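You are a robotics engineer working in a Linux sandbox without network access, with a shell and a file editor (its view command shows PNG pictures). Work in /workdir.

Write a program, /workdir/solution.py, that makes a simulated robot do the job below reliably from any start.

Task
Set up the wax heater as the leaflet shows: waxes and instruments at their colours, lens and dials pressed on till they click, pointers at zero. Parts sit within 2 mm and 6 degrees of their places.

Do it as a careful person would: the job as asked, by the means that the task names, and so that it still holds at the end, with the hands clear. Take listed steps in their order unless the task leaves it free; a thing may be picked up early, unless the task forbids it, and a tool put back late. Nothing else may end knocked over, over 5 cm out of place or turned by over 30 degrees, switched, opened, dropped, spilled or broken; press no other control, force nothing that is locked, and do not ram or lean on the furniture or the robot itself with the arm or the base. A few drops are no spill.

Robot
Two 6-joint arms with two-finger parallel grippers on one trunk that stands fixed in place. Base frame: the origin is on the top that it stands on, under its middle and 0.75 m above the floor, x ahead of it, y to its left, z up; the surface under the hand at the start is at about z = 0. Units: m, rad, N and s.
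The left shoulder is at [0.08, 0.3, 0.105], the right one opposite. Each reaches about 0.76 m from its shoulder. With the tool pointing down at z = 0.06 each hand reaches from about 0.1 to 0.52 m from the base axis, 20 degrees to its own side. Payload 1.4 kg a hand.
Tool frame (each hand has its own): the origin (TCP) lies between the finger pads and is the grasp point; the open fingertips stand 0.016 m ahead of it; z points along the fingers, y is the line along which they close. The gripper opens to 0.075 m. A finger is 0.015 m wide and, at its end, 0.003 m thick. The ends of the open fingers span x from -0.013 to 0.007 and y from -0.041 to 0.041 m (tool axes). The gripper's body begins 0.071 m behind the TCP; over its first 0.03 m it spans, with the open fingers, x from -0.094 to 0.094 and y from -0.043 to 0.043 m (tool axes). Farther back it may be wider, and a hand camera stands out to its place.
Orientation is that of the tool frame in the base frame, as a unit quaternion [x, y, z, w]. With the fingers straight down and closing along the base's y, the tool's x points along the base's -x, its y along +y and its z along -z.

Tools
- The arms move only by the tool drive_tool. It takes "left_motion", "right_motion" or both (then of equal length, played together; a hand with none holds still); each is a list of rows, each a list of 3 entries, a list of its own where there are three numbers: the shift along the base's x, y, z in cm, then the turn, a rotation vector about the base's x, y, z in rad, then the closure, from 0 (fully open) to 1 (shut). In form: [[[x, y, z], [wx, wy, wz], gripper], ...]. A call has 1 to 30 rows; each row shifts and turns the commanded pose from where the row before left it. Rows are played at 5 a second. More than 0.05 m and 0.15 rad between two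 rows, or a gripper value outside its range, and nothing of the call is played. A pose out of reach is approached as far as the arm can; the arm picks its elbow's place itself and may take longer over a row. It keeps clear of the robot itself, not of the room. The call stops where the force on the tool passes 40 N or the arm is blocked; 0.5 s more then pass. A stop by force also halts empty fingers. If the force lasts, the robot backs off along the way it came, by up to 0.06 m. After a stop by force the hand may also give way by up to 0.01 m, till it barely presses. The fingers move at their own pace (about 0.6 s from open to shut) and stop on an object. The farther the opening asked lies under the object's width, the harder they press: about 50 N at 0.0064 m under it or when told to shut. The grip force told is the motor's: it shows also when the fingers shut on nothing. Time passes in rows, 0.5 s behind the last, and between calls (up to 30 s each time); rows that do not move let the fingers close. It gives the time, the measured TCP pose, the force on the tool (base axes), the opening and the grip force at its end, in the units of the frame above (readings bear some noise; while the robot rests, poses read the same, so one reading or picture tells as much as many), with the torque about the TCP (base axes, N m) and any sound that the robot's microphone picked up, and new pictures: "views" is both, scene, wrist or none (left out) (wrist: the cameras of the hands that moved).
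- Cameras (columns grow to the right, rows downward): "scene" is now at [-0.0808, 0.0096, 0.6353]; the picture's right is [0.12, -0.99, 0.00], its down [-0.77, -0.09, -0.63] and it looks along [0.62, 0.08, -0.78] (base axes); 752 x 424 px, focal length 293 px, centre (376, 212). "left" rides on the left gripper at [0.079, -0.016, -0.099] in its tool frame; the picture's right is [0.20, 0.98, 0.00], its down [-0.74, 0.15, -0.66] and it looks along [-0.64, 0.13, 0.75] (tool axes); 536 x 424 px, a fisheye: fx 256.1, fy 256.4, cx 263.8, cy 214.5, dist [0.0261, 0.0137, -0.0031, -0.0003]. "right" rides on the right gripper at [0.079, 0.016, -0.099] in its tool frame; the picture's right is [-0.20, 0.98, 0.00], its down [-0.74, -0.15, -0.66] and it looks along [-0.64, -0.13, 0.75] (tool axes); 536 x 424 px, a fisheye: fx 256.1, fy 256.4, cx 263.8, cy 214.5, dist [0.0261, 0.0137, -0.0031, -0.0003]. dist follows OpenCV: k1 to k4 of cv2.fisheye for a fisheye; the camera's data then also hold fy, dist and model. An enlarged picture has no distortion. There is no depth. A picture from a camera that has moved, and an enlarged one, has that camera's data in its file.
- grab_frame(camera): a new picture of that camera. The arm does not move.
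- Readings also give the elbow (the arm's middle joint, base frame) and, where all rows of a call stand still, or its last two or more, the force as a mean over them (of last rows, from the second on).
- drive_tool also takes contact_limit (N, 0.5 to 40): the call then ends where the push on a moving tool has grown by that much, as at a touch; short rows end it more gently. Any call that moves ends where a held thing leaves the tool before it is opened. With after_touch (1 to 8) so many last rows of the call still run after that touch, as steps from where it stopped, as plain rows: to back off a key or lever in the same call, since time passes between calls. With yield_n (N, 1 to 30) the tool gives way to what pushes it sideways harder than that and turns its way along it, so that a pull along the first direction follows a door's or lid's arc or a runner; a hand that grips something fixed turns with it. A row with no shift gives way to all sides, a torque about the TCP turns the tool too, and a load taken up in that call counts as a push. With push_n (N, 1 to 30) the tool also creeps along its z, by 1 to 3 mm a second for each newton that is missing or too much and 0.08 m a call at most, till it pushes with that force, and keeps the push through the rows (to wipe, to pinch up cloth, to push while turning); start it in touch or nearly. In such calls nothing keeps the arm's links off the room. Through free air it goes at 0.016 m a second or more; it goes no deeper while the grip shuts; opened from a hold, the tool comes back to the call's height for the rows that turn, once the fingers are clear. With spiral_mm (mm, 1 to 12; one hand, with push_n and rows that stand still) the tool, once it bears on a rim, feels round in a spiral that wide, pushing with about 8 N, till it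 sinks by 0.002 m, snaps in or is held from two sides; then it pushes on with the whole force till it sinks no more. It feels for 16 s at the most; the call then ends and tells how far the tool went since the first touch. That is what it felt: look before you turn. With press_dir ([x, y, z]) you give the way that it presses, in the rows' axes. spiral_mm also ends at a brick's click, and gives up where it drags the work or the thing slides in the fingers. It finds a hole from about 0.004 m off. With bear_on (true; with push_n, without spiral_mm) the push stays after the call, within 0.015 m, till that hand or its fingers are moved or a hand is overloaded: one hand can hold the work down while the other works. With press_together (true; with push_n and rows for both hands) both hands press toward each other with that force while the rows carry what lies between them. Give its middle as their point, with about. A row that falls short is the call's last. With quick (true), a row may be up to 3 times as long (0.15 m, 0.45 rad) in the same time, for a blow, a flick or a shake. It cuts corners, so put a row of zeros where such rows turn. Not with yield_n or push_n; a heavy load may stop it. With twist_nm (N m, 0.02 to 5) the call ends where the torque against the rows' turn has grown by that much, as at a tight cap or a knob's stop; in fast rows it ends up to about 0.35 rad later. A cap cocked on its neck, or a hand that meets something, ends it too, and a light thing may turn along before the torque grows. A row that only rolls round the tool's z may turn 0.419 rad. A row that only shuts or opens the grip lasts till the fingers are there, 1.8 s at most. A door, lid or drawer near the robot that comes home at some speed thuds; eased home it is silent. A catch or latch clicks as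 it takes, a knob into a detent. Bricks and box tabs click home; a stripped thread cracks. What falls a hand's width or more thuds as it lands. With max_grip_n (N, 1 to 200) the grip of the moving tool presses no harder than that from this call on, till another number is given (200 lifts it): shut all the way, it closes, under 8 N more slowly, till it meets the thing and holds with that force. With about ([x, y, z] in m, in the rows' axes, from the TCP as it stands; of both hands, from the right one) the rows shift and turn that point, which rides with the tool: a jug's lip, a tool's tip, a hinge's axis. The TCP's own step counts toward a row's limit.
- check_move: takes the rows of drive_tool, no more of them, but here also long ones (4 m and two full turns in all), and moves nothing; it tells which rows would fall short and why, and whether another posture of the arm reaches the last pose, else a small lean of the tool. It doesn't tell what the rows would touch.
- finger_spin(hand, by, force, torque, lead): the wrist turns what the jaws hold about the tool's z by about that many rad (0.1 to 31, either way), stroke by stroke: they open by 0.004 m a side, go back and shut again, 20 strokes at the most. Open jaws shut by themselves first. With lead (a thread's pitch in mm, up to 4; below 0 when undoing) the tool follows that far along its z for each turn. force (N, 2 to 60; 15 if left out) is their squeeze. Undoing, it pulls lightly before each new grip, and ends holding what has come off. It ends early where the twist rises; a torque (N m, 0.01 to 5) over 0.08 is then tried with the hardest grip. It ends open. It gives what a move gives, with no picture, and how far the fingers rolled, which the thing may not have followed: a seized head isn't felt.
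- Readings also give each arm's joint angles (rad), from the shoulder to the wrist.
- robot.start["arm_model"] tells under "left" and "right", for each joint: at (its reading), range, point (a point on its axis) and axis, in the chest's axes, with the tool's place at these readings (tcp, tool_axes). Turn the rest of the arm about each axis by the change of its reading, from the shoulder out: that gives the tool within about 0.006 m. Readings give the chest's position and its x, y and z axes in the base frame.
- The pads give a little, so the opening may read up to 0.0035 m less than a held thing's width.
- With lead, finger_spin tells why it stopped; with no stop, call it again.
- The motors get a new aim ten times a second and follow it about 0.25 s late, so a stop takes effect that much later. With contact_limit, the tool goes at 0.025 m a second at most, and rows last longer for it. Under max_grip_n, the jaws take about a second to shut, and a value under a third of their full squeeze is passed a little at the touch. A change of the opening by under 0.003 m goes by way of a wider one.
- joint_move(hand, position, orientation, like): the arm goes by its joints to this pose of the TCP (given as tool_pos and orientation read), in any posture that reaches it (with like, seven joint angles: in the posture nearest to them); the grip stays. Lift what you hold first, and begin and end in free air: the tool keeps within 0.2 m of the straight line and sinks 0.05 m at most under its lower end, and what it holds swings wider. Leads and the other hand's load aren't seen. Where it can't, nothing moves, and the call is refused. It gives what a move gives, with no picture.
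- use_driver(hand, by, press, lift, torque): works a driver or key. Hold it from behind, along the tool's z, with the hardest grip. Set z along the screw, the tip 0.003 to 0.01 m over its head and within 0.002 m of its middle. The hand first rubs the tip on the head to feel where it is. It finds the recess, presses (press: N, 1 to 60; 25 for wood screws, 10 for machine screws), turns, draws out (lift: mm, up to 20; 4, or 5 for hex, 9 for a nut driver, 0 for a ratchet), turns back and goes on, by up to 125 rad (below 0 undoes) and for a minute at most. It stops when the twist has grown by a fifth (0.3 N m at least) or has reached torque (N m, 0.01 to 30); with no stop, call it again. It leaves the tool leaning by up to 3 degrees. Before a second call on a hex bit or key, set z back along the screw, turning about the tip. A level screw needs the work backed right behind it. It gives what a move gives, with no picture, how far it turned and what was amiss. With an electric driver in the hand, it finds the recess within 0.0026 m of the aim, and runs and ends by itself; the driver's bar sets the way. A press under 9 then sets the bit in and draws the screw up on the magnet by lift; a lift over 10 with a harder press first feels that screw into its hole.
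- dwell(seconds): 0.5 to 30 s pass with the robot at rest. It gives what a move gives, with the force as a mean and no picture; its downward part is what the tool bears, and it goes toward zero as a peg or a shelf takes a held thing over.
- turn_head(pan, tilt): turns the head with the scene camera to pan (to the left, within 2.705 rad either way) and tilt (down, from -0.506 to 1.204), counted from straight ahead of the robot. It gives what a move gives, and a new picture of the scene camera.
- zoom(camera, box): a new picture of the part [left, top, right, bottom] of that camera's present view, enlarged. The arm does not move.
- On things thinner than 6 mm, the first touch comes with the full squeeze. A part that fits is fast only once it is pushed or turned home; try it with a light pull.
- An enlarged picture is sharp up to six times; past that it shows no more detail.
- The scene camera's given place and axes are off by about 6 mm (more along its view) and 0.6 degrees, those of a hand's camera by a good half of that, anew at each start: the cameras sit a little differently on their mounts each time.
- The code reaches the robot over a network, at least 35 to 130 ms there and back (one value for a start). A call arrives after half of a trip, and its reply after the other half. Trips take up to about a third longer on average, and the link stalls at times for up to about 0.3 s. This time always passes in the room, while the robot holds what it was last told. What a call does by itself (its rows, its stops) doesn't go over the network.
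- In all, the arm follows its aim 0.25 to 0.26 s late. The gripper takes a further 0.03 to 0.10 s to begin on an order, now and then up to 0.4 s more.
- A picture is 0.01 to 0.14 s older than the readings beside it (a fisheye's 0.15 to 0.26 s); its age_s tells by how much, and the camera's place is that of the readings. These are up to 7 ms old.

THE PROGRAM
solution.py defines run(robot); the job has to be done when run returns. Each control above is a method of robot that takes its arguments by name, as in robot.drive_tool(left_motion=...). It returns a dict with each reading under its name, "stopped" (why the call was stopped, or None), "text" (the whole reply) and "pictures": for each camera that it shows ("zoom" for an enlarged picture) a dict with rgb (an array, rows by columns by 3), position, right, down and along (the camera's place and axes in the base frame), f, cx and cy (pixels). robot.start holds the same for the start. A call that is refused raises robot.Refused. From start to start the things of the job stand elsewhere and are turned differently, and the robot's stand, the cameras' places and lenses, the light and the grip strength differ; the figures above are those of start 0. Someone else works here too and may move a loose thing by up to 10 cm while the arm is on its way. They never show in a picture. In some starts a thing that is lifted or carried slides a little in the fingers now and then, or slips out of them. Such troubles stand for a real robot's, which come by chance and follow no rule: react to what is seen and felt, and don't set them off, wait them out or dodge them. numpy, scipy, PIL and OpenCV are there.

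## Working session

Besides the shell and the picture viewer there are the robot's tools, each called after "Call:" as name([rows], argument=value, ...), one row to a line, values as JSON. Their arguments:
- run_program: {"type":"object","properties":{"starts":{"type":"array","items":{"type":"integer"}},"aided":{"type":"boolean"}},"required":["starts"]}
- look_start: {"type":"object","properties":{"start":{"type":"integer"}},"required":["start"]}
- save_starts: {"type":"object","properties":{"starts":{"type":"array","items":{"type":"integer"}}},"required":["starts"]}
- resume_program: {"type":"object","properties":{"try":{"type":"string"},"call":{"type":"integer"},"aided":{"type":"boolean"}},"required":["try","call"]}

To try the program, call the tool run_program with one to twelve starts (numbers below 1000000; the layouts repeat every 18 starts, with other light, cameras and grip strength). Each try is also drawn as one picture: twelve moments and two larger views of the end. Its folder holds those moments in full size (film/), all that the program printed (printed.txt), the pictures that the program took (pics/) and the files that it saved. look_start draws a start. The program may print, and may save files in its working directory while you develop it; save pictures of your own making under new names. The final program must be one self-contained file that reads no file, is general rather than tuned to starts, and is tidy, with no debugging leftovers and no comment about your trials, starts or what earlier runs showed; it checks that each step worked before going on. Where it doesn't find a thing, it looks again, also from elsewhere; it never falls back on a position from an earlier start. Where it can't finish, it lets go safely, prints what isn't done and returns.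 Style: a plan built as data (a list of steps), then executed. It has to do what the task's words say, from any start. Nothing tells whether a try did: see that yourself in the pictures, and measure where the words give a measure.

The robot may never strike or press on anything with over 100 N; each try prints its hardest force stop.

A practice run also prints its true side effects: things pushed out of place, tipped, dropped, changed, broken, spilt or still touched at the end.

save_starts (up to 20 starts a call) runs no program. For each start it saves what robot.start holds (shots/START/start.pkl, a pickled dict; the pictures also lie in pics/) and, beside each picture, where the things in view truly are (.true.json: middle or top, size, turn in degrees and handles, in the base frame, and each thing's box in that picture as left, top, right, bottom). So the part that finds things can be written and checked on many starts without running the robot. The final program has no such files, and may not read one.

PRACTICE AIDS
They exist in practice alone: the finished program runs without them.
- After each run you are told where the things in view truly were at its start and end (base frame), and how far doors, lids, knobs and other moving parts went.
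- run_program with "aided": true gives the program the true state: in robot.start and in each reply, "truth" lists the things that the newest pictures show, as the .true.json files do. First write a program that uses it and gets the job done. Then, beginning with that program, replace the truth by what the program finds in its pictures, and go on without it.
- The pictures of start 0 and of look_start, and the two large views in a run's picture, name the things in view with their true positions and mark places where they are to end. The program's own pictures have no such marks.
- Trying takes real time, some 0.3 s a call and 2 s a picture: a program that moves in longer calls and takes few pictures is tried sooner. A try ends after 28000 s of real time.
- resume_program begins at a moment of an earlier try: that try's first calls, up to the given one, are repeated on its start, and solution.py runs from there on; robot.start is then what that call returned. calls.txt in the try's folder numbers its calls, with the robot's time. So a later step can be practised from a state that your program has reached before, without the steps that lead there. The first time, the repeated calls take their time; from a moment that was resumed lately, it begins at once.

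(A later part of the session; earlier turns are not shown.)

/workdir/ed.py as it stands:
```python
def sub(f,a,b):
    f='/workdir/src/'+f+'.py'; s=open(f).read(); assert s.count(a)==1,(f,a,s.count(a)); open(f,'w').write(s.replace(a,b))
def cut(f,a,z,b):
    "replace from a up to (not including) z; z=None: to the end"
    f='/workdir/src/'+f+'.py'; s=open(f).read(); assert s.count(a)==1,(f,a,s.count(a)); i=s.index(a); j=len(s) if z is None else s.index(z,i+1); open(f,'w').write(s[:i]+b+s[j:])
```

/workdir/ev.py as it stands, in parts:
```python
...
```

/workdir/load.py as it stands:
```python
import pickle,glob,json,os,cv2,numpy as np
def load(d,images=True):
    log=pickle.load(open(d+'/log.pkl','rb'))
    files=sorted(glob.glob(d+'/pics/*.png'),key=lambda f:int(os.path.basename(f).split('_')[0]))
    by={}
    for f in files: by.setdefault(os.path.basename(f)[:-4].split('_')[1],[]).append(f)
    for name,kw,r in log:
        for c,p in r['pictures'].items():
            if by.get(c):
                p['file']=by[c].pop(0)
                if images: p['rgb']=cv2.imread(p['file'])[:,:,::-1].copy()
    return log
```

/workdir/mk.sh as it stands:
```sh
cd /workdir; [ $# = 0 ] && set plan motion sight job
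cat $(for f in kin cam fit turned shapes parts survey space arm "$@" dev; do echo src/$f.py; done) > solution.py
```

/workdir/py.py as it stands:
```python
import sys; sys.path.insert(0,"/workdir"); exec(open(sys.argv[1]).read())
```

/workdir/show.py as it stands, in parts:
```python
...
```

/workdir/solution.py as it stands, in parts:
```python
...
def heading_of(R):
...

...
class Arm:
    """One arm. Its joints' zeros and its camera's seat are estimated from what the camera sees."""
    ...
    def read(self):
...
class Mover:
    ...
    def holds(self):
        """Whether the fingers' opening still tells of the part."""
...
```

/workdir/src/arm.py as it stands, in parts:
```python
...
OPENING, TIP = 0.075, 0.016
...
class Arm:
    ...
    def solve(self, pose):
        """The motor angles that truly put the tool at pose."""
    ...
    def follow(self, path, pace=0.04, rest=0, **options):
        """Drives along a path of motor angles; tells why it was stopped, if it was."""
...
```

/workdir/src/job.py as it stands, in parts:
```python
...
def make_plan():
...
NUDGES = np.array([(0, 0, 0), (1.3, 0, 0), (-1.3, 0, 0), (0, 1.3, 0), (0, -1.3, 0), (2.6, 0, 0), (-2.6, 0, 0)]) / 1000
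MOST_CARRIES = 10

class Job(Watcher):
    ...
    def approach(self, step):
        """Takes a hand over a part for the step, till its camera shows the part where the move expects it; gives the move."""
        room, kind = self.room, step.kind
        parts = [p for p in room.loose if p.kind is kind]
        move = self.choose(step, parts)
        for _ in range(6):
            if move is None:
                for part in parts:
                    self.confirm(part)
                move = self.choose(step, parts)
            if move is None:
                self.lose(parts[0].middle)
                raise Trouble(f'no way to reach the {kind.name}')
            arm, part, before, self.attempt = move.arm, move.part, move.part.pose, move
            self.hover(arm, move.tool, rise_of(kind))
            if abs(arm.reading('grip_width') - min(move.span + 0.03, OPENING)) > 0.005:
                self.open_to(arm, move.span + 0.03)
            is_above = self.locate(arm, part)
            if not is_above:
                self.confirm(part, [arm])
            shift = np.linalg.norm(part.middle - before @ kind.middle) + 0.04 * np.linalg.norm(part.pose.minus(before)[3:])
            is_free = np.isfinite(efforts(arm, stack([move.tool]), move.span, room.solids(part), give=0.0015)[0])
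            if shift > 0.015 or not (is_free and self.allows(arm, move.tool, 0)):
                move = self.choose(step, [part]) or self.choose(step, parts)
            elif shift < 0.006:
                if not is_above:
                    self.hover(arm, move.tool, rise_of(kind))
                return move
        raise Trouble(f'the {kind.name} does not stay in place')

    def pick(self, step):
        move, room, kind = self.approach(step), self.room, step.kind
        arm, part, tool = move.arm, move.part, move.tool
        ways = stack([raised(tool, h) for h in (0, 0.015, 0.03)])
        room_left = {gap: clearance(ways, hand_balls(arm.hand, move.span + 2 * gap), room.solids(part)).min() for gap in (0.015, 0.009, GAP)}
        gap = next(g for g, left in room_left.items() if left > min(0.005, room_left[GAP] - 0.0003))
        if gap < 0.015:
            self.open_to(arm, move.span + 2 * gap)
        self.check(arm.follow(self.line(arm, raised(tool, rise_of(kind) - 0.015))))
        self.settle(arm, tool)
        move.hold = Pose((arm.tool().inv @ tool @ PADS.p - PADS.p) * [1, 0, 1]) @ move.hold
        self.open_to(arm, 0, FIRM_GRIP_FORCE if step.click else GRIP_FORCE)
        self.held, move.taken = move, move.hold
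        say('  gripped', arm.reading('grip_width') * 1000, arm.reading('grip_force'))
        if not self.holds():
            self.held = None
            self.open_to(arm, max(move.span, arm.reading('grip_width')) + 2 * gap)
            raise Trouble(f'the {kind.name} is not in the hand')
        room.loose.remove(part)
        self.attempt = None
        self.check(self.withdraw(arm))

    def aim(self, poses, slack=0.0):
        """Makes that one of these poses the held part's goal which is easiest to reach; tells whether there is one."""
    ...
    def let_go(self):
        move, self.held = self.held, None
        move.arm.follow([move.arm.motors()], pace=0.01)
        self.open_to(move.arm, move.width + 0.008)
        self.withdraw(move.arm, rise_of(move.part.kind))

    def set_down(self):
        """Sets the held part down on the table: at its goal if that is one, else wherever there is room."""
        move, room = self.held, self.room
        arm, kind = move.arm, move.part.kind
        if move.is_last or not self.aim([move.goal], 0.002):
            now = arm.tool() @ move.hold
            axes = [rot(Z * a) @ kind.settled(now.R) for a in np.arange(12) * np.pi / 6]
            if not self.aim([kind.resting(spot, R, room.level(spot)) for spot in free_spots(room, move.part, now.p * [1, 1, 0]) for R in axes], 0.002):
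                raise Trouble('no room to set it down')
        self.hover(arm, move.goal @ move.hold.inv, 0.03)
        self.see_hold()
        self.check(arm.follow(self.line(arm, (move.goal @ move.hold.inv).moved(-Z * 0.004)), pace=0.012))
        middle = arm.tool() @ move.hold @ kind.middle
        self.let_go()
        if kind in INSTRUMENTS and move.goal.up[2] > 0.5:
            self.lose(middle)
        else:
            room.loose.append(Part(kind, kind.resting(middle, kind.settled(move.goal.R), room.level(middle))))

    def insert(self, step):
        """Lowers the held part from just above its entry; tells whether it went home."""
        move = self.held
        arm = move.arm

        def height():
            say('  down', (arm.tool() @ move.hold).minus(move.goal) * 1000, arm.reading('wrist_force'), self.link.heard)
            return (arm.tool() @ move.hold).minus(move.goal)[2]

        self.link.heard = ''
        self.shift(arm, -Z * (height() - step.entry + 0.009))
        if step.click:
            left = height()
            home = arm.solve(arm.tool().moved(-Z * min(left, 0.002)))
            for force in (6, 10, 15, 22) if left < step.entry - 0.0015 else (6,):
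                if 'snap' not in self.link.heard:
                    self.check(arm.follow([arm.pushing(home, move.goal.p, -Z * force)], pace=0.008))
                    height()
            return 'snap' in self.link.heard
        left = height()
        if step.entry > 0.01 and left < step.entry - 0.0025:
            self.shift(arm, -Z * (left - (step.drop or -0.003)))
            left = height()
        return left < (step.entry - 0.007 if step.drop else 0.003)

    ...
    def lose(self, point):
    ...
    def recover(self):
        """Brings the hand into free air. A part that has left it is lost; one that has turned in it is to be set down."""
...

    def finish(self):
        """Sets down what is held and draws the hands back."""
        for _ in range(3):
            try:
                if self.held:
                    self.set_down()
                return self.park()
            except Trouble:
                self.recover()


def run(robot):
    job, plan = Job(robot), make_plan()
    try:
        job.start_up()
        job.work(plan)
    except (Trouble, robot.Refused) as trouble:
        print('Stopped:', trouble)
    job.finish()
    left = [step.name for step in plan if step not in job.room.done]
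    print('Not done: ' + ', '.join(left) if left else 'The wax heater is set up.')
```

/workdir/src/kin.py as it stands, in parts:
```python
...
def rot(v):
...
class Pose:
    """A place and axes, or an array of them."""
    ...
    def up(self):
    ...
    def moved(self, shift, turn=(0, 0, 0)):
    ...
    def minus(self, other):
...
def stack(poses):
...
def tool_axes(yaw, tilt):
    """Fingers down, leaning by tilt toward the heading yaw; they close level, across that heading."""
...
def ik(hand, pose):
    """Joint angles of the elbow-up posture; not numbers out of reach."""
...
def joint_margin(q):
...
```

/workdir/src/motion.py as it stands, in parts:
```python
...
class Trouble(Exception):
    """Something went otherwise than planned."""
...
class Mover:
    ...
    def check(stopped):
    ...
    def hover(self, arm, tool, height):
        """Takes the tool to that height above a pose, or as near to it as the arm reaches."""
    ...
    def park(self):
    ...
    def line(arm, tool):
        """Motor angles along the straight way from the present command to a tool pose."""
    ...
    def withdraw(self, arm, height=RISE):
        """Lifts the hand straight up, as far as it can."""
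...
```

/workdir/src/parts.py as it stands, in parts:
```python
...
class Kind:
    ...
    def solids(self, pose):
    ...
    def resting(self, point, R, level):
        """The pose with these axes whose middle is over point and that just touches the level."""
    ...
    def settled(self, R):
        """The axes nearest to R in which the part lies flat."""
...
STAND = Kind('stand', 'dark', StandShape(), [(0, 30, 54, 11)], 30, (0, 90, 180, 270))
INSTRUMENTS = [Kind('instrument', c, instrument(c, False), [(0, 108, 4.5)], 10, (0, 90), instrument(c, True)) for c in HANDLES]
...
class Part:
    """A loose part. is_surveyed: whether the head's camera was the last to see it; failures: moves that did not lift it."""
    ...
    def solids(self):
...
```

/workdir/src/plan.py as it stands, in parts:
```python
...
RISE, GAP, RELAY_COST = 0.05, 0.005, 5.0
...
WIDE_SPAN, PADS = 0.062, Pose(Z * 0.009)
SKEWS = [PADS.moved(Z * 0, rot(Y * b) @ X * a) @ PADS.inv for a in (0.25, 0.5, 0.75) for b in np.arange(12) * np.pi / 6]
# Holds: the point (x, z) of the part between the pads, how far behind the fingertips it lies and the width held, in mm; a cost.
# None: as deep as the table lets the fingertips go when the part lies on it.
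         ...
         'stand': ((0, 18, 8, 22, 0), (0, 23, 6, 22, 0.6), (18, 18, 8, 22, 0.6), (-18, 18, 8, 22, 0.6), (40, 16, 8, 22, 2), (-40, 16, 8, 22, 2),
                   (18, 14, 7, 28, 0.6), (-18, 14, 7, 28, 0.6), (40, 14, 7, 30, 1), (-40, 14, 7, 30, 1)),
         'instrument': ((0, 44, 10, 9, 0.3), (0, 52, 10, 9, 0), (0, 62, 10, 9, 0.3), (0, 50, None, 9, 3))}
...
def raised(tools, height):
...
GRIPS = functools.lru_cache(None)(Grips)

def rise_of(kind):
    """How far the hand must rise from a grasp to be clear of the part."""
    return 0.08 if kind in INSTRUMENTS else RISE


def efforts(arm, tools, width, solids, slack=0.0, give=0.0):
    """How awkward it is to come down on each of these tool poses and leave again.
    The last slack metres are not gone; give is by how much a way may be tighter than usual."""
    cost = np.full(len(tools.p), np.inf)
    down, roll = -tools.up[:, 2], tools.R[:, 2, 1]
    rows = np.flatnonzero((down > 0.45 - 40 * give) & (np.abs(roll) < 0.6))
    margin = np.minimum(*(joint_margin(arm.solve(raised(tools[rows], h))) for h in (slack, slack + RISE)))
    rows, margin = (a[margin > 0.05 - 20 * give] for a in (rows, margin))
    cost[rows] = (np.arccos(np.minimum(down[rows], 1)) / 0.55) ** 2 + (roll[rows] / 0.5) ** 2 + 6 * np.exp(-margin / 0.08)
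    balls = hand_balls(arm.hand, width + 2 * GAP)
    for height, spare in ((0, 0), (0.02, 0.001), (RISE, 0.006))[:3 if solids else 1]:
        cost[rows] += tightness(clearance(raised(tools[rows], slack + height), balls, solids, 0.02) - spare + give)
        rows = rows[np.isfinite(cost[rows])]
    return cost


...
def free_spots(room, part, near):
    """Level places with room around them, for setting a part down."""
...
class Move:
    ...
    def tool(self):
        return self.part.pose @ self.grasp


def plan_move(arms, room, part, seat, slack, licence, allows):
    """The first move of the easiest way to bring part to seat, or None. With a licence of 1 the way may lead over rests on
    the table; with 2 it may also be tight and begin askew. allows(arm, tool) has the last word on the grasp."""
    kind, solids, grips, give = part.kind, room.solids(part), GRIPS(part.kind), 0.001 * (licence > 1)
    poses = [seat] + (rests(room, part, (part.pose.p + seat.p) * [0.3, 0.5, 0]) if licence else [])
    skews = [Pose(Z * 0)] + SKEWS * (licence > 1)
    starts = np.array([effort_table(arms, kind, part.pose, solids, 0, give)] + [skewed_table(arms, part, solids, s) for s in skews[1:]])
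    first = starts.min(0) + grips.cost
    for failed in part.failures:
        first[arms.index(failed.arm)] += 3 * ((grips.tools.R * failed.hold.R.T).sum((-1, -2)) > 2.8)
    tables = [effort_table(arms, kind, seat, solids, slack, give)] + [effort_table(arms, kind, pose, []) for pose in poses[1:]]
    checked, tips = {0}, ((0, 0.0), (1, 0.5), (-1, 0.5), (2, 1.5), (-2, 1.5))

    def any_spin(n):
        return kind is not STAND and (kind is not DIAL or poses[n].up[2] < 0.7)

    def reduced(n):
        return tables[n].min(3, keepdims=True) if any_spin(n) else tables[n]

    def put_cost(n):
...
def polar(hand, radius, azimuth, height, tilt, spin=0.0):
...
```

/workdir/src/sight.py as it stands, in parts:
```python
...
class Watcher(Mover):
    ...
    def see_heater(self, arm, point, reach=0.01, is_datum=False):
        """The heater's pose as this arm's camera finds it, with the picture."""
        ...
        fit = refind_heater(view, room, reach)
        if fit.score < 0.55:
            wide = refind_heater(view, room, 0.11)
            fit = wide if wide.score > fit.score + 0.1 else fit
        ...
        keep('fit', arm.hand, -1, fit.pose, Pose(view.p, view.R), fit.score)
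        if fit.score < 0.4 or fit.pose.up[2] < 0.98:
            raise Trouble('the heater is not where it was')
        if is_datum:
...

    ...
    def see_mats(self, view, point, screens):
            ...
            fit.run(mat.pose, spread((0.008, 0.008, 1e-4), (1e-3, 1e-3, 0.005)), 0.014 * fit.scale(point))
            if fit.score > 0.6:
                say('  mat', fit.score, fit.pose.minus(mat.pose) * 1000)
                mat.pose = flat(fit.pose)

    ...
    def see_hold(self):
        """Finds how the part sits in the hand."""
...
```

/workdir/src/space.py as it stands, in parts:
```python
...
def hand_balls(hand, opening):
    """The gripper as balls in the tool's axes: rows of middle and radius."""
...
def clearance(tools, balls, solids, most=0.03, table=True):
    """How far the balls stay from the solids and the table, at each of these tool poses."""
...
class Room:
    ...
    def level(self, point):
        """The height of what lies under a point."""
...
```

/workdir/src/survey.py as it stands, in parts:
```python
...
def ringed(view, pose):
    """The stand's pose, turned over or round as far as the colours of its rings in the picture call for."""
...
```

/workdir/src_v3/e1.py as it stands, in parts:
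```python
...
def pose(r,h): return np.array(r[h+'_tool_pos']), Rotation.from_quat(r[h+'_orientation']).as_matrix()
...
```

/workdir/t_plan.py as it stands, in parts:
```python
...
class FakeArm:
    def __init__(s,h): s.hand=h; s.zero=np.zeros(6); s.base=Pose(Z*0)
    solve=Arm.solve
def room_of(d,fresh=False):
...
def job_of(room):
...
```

```bash
cd /workdir; cat > /tmp/t.py <<'EOF'
from lib import *
h='right'
for lean in range(30,91,5):
    out=[]
    for spin in (0,30,60,90,120,150,180,-30,-60,-90):
        best=None
        for z in (0.012,0.02,0.028):
            rs=np.arange(0.4,0.8,0.002); T=stack([polar(h,r,-0.5,z,np.radians(lean),np.radians(spin))@Pose(-Z*0.012) for r in rs])
            m=joint_margin(ik(h,T)); c=clearance(T,hand_balls(h,0.03),[])
            ok=(m>0.02)&(c>0.001)
            if ok.any() and best is None: best=(rs[ok].max(),z, ik(h,T)[ok][-1])
        out.append('%3.0f@%2.0f'%(best[0]*1000,best[1]*1000) if best else '   -  ')
        if spin==0 and best: q=best[2]
    print(lean,*out,q.round(2))
EOF
python3 py.py /tmp/t.py; python3 - <<'EOF'
import json,glob,numpy as np
for n in range(18):
    t=json.load(open(glob.glob(f'/workdir/shots/{n}/pics/*scene.true.json')[0])); t=t if isinstance(t,list) else t.get('things',t)
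    o=[]
    for x in t:
        c=np.array(x['centre']); f=np.array([0.06,0.3*np.sign(c[1])]); r=np.linalg.norm(c[:2]-f)
        if r>0.54: o.append('%s r%.0f rel%.0f'%(x['name'][-10:],r*1000,(x['yaw']-np.degrees(np.arctan2(*(c[:2]-f)[::-1]))+90)%180-90))
    print(n,o)
EOF
```

```text
30 594@12 600@12 612@20 634@20 658@20    -      -   600@12 612@20 634@20 [-0.5   1.1   0.6   0.92  1.57  0.  ]
35 618@12 622@12 636@20 656@20 678@20    -      -   622@12 636@20 656@20 [-0.5   1.13  0.58  0.82  1.57  0.  ]
40 640@12 644@20 658@20 676@20 656@20    -      -   644@20 658@20 676@20 [-0.5   1.14  0.6   0.71  1.57  0.  ]
45 662@12 664@20 678@20 696@20 626@20    -      -   664@20 678@20 696@20 [-0.5   1.17  0.59  0.6   1.57  0.  ]
50 682@20 686@20 698@20 714@20 592@28    -      -   686@20 698@20 714@20 [-0.5   1.19  0.57  0.51  1.57 -0.  ]
55    -   702@28 716@20 730@20    -      -      -   704@20 716@20 730@20 [-0.5   1.19  0.57  0.51  1.57 -0.  ]
60    -      -   730@20 744@20    -      -      -   720@28 730@20 744@20 [-0.5   1.19  0.57  0.51  1.57 -0.  ]
65    -      -   744@28 754@20    -      -      -      -   744@20 754@20 [-0.5   1.19  0.57  0.51  1.57 -0.  ]
70    -      -      -   764@20    -      -      -      -   756@20 764@20 [-0.5   1.19  0.57  0.51  1.57 -0.  ]
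75    -      -      -   770@28    -      -      -      -   764@28 770@28 [-0.5   1.19  0.57  0.51  1.57 -0.  ]
80    -      -      -      -      -      -      -      -      -      -   [-0.5   1.19  0.57  0.51  1.57 -0.  ]
85    -      -      -      -      -      -      -      -      -      -   [-0.5   1.19  0.57  0.51  1.57 -0.  ]
90    -      -      -      -      -      -      -      -      -      -   [-0.5   1.19  0.57  0.51  1.57 -0.  ]
0 []
1 []
2 []
3 []
4 []
5 []
6 []
7 ['el wax pot r579 rel18', 'n wax plug r558 rel-6', 'ment stand r627 rel-71']
8 ['d wax plug r552 rel13']
9 []
10 []
11 ['e wax plug r579 rel-11']
12 ['k wax plug r542 rel-63']
13 ['ar pot lid r583 rel88']
14 []
15 []
16 []
17 []
```

```bash
cd /workdir; cat > /tmp/t.py <<'EOF'
from t_plan import *
room=room_of('015_start25'); j=job_of(room); plan=make_plan(); i=15
room.done=plan[:i]; later={s.kind for s in plan[i:]}; room.loose=[p for p in room.loose if p.kind in later]
part=[p for p in room.loose if p.kind is STAND][0]; arm=j.arms[1]; g=GRIPS(STAND); solids=room.solids(part)
print([(s.pose.p.round(2),s.half.round(2)) for s in room.mats+room.sides+room.leaflet])
rows=[]
for k,skew in enumerate(SKEWS):
    st=part.pose@g.tools; T=st@skew
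    ch=np.isfinite(g.cost)&(np.abs(T.R-st.R)[...,2,1]<0.3)&(T.up[...,2]<-0.4); idx=np.argwhere(ch); T=T[ch]
    m=np.array([joint_margin(arm.solve(raised(T,h))) for h in (0,0.03,0.05)]).T
    b=hand_balls('right',0.072)
    c=np.array([clearance(T,b,[]),clearance(T,b,solids,table=False),clearance(T,b,part.solids(),table=False),clearance(raised(T,0.05),b,solids+part.solids())]).T
    for n in np.flatnonzero((m[:,0]>0)&(c.min(1)>-0.003)): rows.append((min(m[n]),k,idx[n],lean(T[n]),m[n].round(2),(c[n]*1000).round(1)))
for r in sorted(rows,key=lambda r:-r[0])[:25]: print(*r[1:])
EOF
python3 py.py /tmp/t.py
```

```text
[(array([0.36, 0.04, 0.  ]), array([0.13, 0.13, 0.01])), (array([ 0.36, -0.51,  0.  ]), array([0.13, 0.13, 0.01])), (array([0.  , 0.88, 0.  ]), array([2.  , 0.5 , 0.05])), (array([-0.  , -1.28, -0.  ]), array([2. , 0.5, 1. ])), (array([ 0.58, -0.26,  0.14]), array([0.01, 0.21, 0.16])), (array([ 0.68, -0.26, -0.  ]), array([0.06, 0.21, 0.28]))]
29 [ 2 22  0] 52 [0.61 0.56 0.52] [-2.6  3.3  1.7 10.3]
29 [ 2 21  0] 46 [0.47 0.43 0.38] [-0.5  5.5  5.6 21. ]
29 [ 4 21  0] 46 [0.4  0.35 0.3 ] [-2.6 27.1  4.1 30. ]
17 [ 4 22  0] 51 [0.25 0.17 0.08] [-1.6 18.8  8.4 15. ]
35 [ 5 21  1] 46 [ 0.07  0.04 -0.01] [-2.1  4.4  4.1 21.6]
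17 [ 2 21  0] 42 [ 0.05 -0.07 -1.  ] [ 2.   0.6 12.5 -2.6]
```

```bash
cd /workdir; cat > /tmp/e.py <<'EOF'
from ed import *
sub('plan','''                   (18, 14, 7, 28, 0.6),''','''                   (42, 23, 6, 22, 3), (-42, 23, 6, 22, 3), (18, 14, 7, 28, 0.6),''')
sub('plan',"for b in np.arange(12) * np.pi / 6]\n# Holds","for b in np.arange(16) * np.pi / 8]\n# Holds")
EOF
python3 py.py /tmp/e.py; python3 py.py t_far.py 015_start25 stand 12
```

```text
[ 0.5992 -0.62   -0.0002] -102.19182562250538
stan r21(52,40 skew28) r1(10,10) 4s
stan r19(44,30 skew28) r1(0,0) 4s
stan r19(30,19 skew42) r1(0,0) 4s
stan r20(30,19 skew42) r1(0,0) 5s
stan r26(55,40 skew42) r1(10,10) 3s
stan r20(30,19 skew42) r1(10,10) 4s
stan r21(52,40 skew28) r1(10,10) 3s
stan r25(55,40 skew42) r1(10,10) 3s
stan r20(30,19 skew42) r1(0,0) 4s
stan r18(30,19 skew42) r1(0,0) 4s
stan r21(52,40 skew28) r1(10,10) 3s
stan r26(55,40 skew42) r1(10,10) 3s
```

```bash
cd /workdir; cat > /tmp/e.py <<'EOF'
from ed import *
cut('plan','def rise_of(kind):','def efforts(','''def rise_over(tool, kind, pose):
    """How far the hand must rise from a grasp to be clear of a part at pose."""
    return max(RISE, (pose @ kind.hull)[:, 2].max() - (tool @ (Z * TIP))[2] + 0.028)


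''')
sub('plan','''    checked, tips = {0}''','''    tables[0] += 8 * np.exp(-((seat @ grips.tools).R @ arms[0].mount.p)[..., 2].clip(0) / 0.018)  # the camera has to look down on the seat
    checked, tips = {0}''')
sub('plan','''        return self.part.pose @ self.grasp
''','''        return self.part.pose @ self.grasp

    @property
    def rise(self):
        return rise_over(self.tool, self.part.kind, self.part.pose)
''')
sub('job','''            self.hover(arm, move.tool, rise_of(kind))
            if abs''','''            self.hover(arm, move.tool, move.rise)
            if abs''')
sub('job','''                    self.hover(arm, move.tool, rise_of(kind))''','''                    self.hover(arm, move.tool, move.rise)''')
sub('job',"raised(tool, rise_of(kind) - 0.015)","raised(tool, move.rise - 0.015)")
sub('job',"self.withdraw(move.arm, rise_of(move.part.kind))","self.withdraw(move.arm, rise_over(move.arm.tool(), move.part.kind, move.arm.tool() @ move.hold))")
cut('job','    def set_down(self):','    def insert(self','''    def aim_at_table(self):
        """Makes a free place on the table the held part's goal, flat if it can be; gives from how high it has to be let go."""
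        move, room = self.held, self.room
        now, kind = move.arm.tool() @ move.hold, move.part.kind
        spots = free_spots(room, move.part, now.p * [1, 1, 0])
        for axes in (kind.settled(now.R), tool_axes(0, 0.2) @ move.hold.R):
            poses = [kind.resting(spot, rot(Z * a) @ axes, room.level(spot)) for spot in spots for a in np.arange(12) * np.pi / 6]
            for slack in (0.002, 0.008, 0.016):
                if poses and self.aim(poses, slack):
                    return slack
        raise Trouble('no room to set it down')

    def set_down(self):
        """Sets the held part down on the table: at its goal if that is one, else wherever there is room."""
        move, room = self.held, self.room
        arm, kind = move.arm, move.part.kind
        slack = 0.002 if not move.is_last and self.aim([move.goal], 0.002) else self.aim_at_table()
        self.hover(arm, move.goal @ move.hold.inv, 0.03 + slack)
        self.see_hold()
        pose = move.goal @ move.taken.inv @ move.hold
        tool = kind.resting(pose @ kind.middle, pose.R, room.level(pose @ kind.middle)) @ move.hold.inv
        self.check(arm.follow(self.line(arm, tool.moved(Z * (slack - 0.006))), pace=0.012))
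        middle = arm.tool() @ move.hold @ kind.middle
        self.let_go()
        if kind in INSTRUMENTS and move.goal.up[2] > 0.5:
            return self.lose(middle)
        room.loose.append(Part(kind, kind.resting(middle, kind.settled(move.goal.R), room.level(middle))))
        room.loose[-1].failures = move.part.failures + [move] * move.is_last

''')
sub('job',"MOST_CARRIES = 10","MOST_CARRIES = 14")
cut('job','    def finish(self):','def run(robot)','''    def finish(self):
        """Sets down what is held, at the worst straight below the hand, and draws the hands back."""
        for attempt in range(5):
            try:
                if self.held and attempt < 3:
                    self.set_down()
                elif self.held:
                    arm = self.held.arm
                    arm.follow(self.line(arm, Pose(arm.tool().p * [1, 1, 0], arm.tool().R)), contact_limit=6)
                    self.let_go()
                return self.park()
            except Trouble:
                self.recover()


''')
sub('sight','''        if fit.score < 0.4 or fit.pose.up[2] < 0.98:
''','''        is_unmoved = np.linalg.norm(fit.pose.minus(room.heater) * [1, 1, 1, 0.15, 0.15, 0.15]) < 0.008
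        if fit.score < (0.45 if is_unmoved else 0.65) or fit.pose.up[2] < 0.98:
''')
sub('sight',"if fit.score < 0.55:\n            wide","if fit.score < 0.65:\n            wide")
sub('sight',"            if fit.score > 0.6:\n","            if fit.score > 0.6 + 14 * np.linalg.norm(fit.pose.p - mat.pose.p):\n")
EOF
python3 py.py /tmp/e.py; grep -n "rise_of" src/*.py; sed -i 's/s.base=Pose(Z\*0)/s.base=Pose(Z*0); s.mount=Pose([0.079,0,-0.099])/' t_plan.py
for a in "9 255 266" "9 660 672" "11 480 492" "12 132 145" "12 240 264"; do set -- $a; echo "== $a"; python3 ev.py 015_start$1 $2 $3 | cut -c1-140; done
```

```text
== 9 255 266
[258] mat 0.715 [ -1.5 -10.2 -0. -0.4 0.1 1.6] 
[258] locate plug 0.649 [10.6 -6.7 -5.4] 0.00309 True 
[258] mat 0.726 [ 0.2 0.2 0. -0.3 0.1 0.6] 
[260] mat 0.777 [ 0.3 -0.4 0. -0.1 0.1 -0.5] 
[260] locate plug 0.635 [ 9.7 1.1 -5.6] -0.000647 True 
[260] mat 0.777 [ 0.4 -0. 0. -0.1 0.1 0.1] 
[263] gripped 0 38.3 
[264] TROUBLE the plug is not in the hand 
[265] STEP green wax in its pot 426 
[265] move left 14.2 relay [533.8 245. 13.5] 27 [10, 10] 
== 9 660 672
[663] heater 0.884 0.633 [-0.4 -0.2 0.2 2.6 5.9 2.4] 
[664] seated right dial at zero 0.894 0.858 0.194 [ 0. 0.4 -0.6] 
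[664] STEP stand in its frame 817 
[664] move right 1.8 last [ 428.6 -585.7 1.6] 22 [14, 10] 
[667] mat 0.666 [-0.1 -4.9 -0. 0. -0. 2.6] 
[667] locate stand 0.645 [-3.5 0.8 4.2] 0.985 False 
[667] move right 3.1 last [ 424.2 -583.3 5.6] 22 [25, 19] 
[668] TROUBLE stopped in row 4 (right hand): the arm was blocked; the commanded pose is now the measured one 
[668] STEP stand in its frame 826 
[668] move right 4.83 last [ 424.2 -583.3 5.6] 22 [44, 40] 
[670] locate stand 0.595 [-4. -2.9 -0.5] 0.993 False 
[670] mat 0.616 [-0. -1.3 -0. 0. -0. 2.1] 
[672] mat 0.718 [ 0. 0.9 0. -0. -0.1 2.1] 
[672] locate stand 0.626 [-1.1 0.7 2.4] 0.984 False 
[672] mat 0.762 [-0. -0. -0. 0. 0. -1.3] 
== 11 480 492
[483] locate dial 0.786 [-0.4 1.9 1.5] 1 True 
[487] gripped 24.1 50.1 
[490] TROUBLE stopped in row 1 (right hand): the held thing left the tool; the commanded pose is now the measured one 
[491] STEP right dial at zero 753 
== 12 132 145
[136] gripped 35 19.4 
[140] hold 0.666 [ 2.3 -0.4 -5. -4.9 20.9 3. ] 35 
[141] heater 0.91 0.9 [ 0.9 0.6 -2. -0.7 14.8 -4.3] 
[143] TROUBLE out of reach 
[144] STEP pot in the blue well 220 
== 12 240 264
[253] move left 11 relay [149.7 289.7 0. ] 36 [29, 29] 
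[256] locate pot 0.956 [ -0.7 -16. 0.2] 1 True 
[263] move right 8.19 last [149. 273.7 0. ] 36 [49, 50] 
[263] TROUBLE the pot does not stay in place 
[263] STEP pot in the green well 343 
```

```bash
cd /workdir; cat > /tmp/e.py <<'EOF'
from ed import *
cut('job','        pose = move.goal @ move.taken.inv','        middle = arm.tool()','''        self.check(arm.follow(self.line(arm, (move.goal @ move.hold.inv).moved(Z * (slack - 0.006))), pace=0.012))
''')
EOF
python3 py.py /tmp/e.py; python3 ev.py 015_start9 667 668 c | cut -c1-220 | tail -1;  python3 ev.py 015_start11 486 491 c | cut -c1-200 | tail -6; python3 ev.py 015_start12 140 144 c | cut -c1-200 | tail -4;  python3 ev.py 015_start12 215 264 | cut -c1-120; python3 show.py 015_start9 4 0.6 258 260 667 670; cp /tmp/t.png /tmp/a.png;  python3 show.py 015_start22 4 0.6 $(grep -B4 "TROUBLE no" runs/015_start22/out.txt | grep locate | sed 's/\[\([0-9]*\)\].*/\1/' | head -8); python3 -c "
import cv2,numpy as np
cv2.imwrite('/tmp/t.png',np.vstack([cv2.imread('/tmp/a.png'),cv2.imread('/tmp/t.png')]))"
```

```text
668 drive_tool right 4 [0.4248, -0.5859, 0.0839] [-0.2, 0.1, 0.7] 0.0517  ['stopped in row 4 (right hand): the arm was blocked; the commanded pose is now the measured one']
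486 drive_tool right 9 [0.1533, -0.3618, 0.02] [1.0, -0.2, 1.0] 0.0551  []
487 drive_tool right 1 [0.153, -0.3616, 0.0199] [0.1, 0.3, -0.2] 0.0241  []
488 drive_tool right 7 [0.1534, -0.3616, 0.0689] [-0.2, 0.4, -0.2] 0.0  []
489 check_move right 13 None None None  []
490 drive_tool right 23 [0.1547, -0.3621, 0.0701] [1.4, 0.7, 0.2] 0.0  ['stopped in row 1 (right hand): the held thing left the tool; the commanded pose is now the measured one']
491 drive_tool right 7 [0.154, -0.3606, 0.1175] [-0.8, 0.0, -1.4] 0.0  []
[144] STEP pot in the blue well 220 
142 check_move right 8 None None None  []
143 drive_tool right 9 [0.1616, -0.1342, 0.0687] [0.6, -1.2, -1.0] 0.035  ["d out of reach, approached as far as the arm can: row 7 (row 7: the arm would meet the robot's body; short by 0.003 m and 0.
144 drive_tool right 7 [0.1598, -0.1336, 0.114] [-0.2, -0.5, -1.9] 0.035  []
[222] move left 10.9 relay [149.2 292.5 0. ] 36 [29, 29] 
[225] locate pot 0.955 [ -0.2 -19.5 0.3] 1 True 
[232] move right 8.05 last [148.9 273. 0. ] 36 [49, 50] 
[235] locate pot 0.836 [5.1 4.8 7. ] 1 True 
[253] move left 11 relay [149.7 289.7 0. ] 36 [29, 29] 
[256] locate pot 0.956 [ -0.7 -16. 0.2] 1 True 
[263] move right 8.19 last [149. 273.7 0. ] 36 [49, 50] 
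[263] TROUBLE the pot does not stay in place 
[263] STEP pot in the green well 343 
```

View /tmp/t.png

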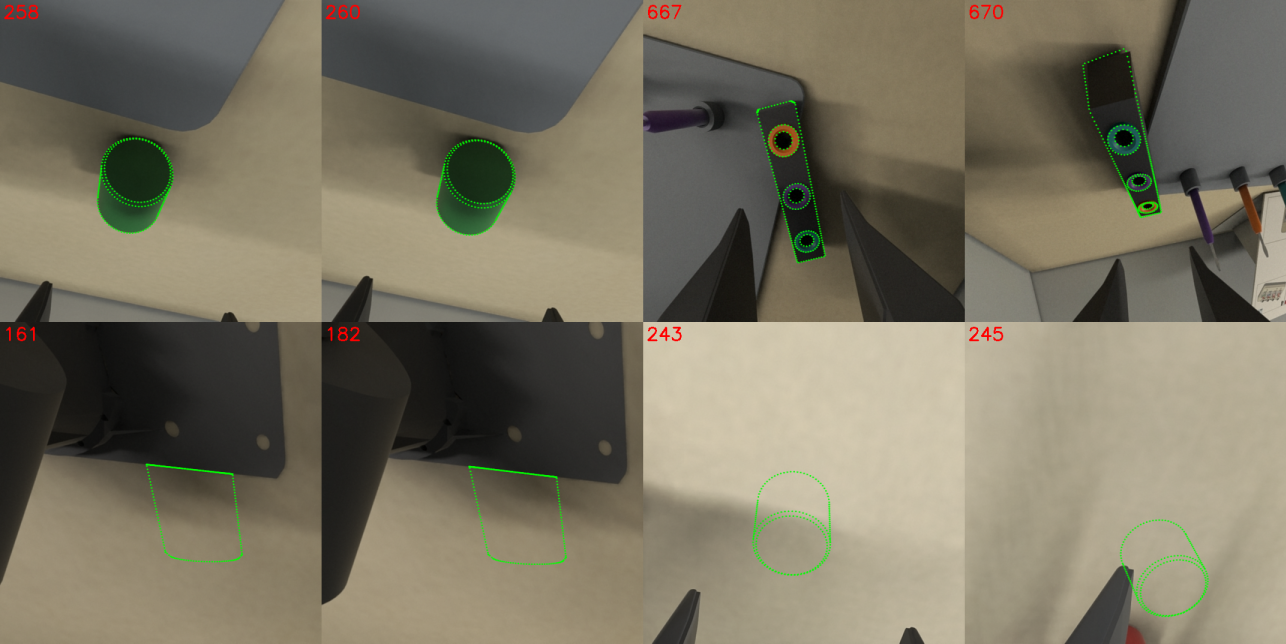

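```bash
cd /workdir; cat > /tmp/t.py <<'EOF'
from t_plan import *
import json,glob
for d in sys.argv[2:]:
    room=room_of(d,True); n=int(d.split('start')[1])%18
    t=json.load(open(glob.glob(f'/workdir/shots/{n}/pics/*scene.true.json')[0])); t=t if isinstance(t,list) else t.get('things',t)
    s=[p for p in room.loose if p.kind is STAND]; x=[x for x in t if 'stand' in x['name']]
    print(d,[(p.score,p.pose.up.round(2),round(np.degrees(heading_of(p.pose.R)))) for p in s],[(a['yaw'],a['centre']) for a in x],flush=True)
EOF
python3 py.py /tmp/t.py 015_start23 015_start9 015_start10 015_start25 015_start22 015_start11; sh mk.sh; python3 -c "import ast;ast.parse(open('/workdir/solution.py').read())"
```

```text
015_start23 [(0.9874071368313483, array([-0.13, -0.99, -0.  ]), -7)] [(172.0, [0.478, -0.574, 0.011])]
015_start9 [(0.7570999529118645, array([-0.05, -0.06,  1.  ]), -156)] [(-155.0, [0.424, -0.582, 0.021])]
015_start10 [(0.8296789149786317, array([-0.06, -0.1 ,  0.99]), -133)] [(-133.0, [0.33, -0.284, 0.022])]
015_start25 [(0.828069789991265, array([ 0., -0.,  1.]), -102)] [(-102.0, [0.599, -0.62, 0.015])]
015_start22 [(0.8860689820747074, array([-0.03,  0.02,  1.  ]), -96)] [(-95.0, [0.525, -0.273, 0.015])]
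015_start11 [(0.9457082497526573, array([-0.02,  0.01,  1.  ]), 48)] [(48.0, [0.182, -0.08, 0.015])]
```

```bash
cd /workdir; sh mk.sh; python3 -c "import ast;ast.parse(open('/workdir/solution.py').read())"; grep -c "rise_over\|ringed" solution.py; cp -r src src_v4
ls runs | tail -3
```

```text
5
015_start24
015_start25
015_start9
```

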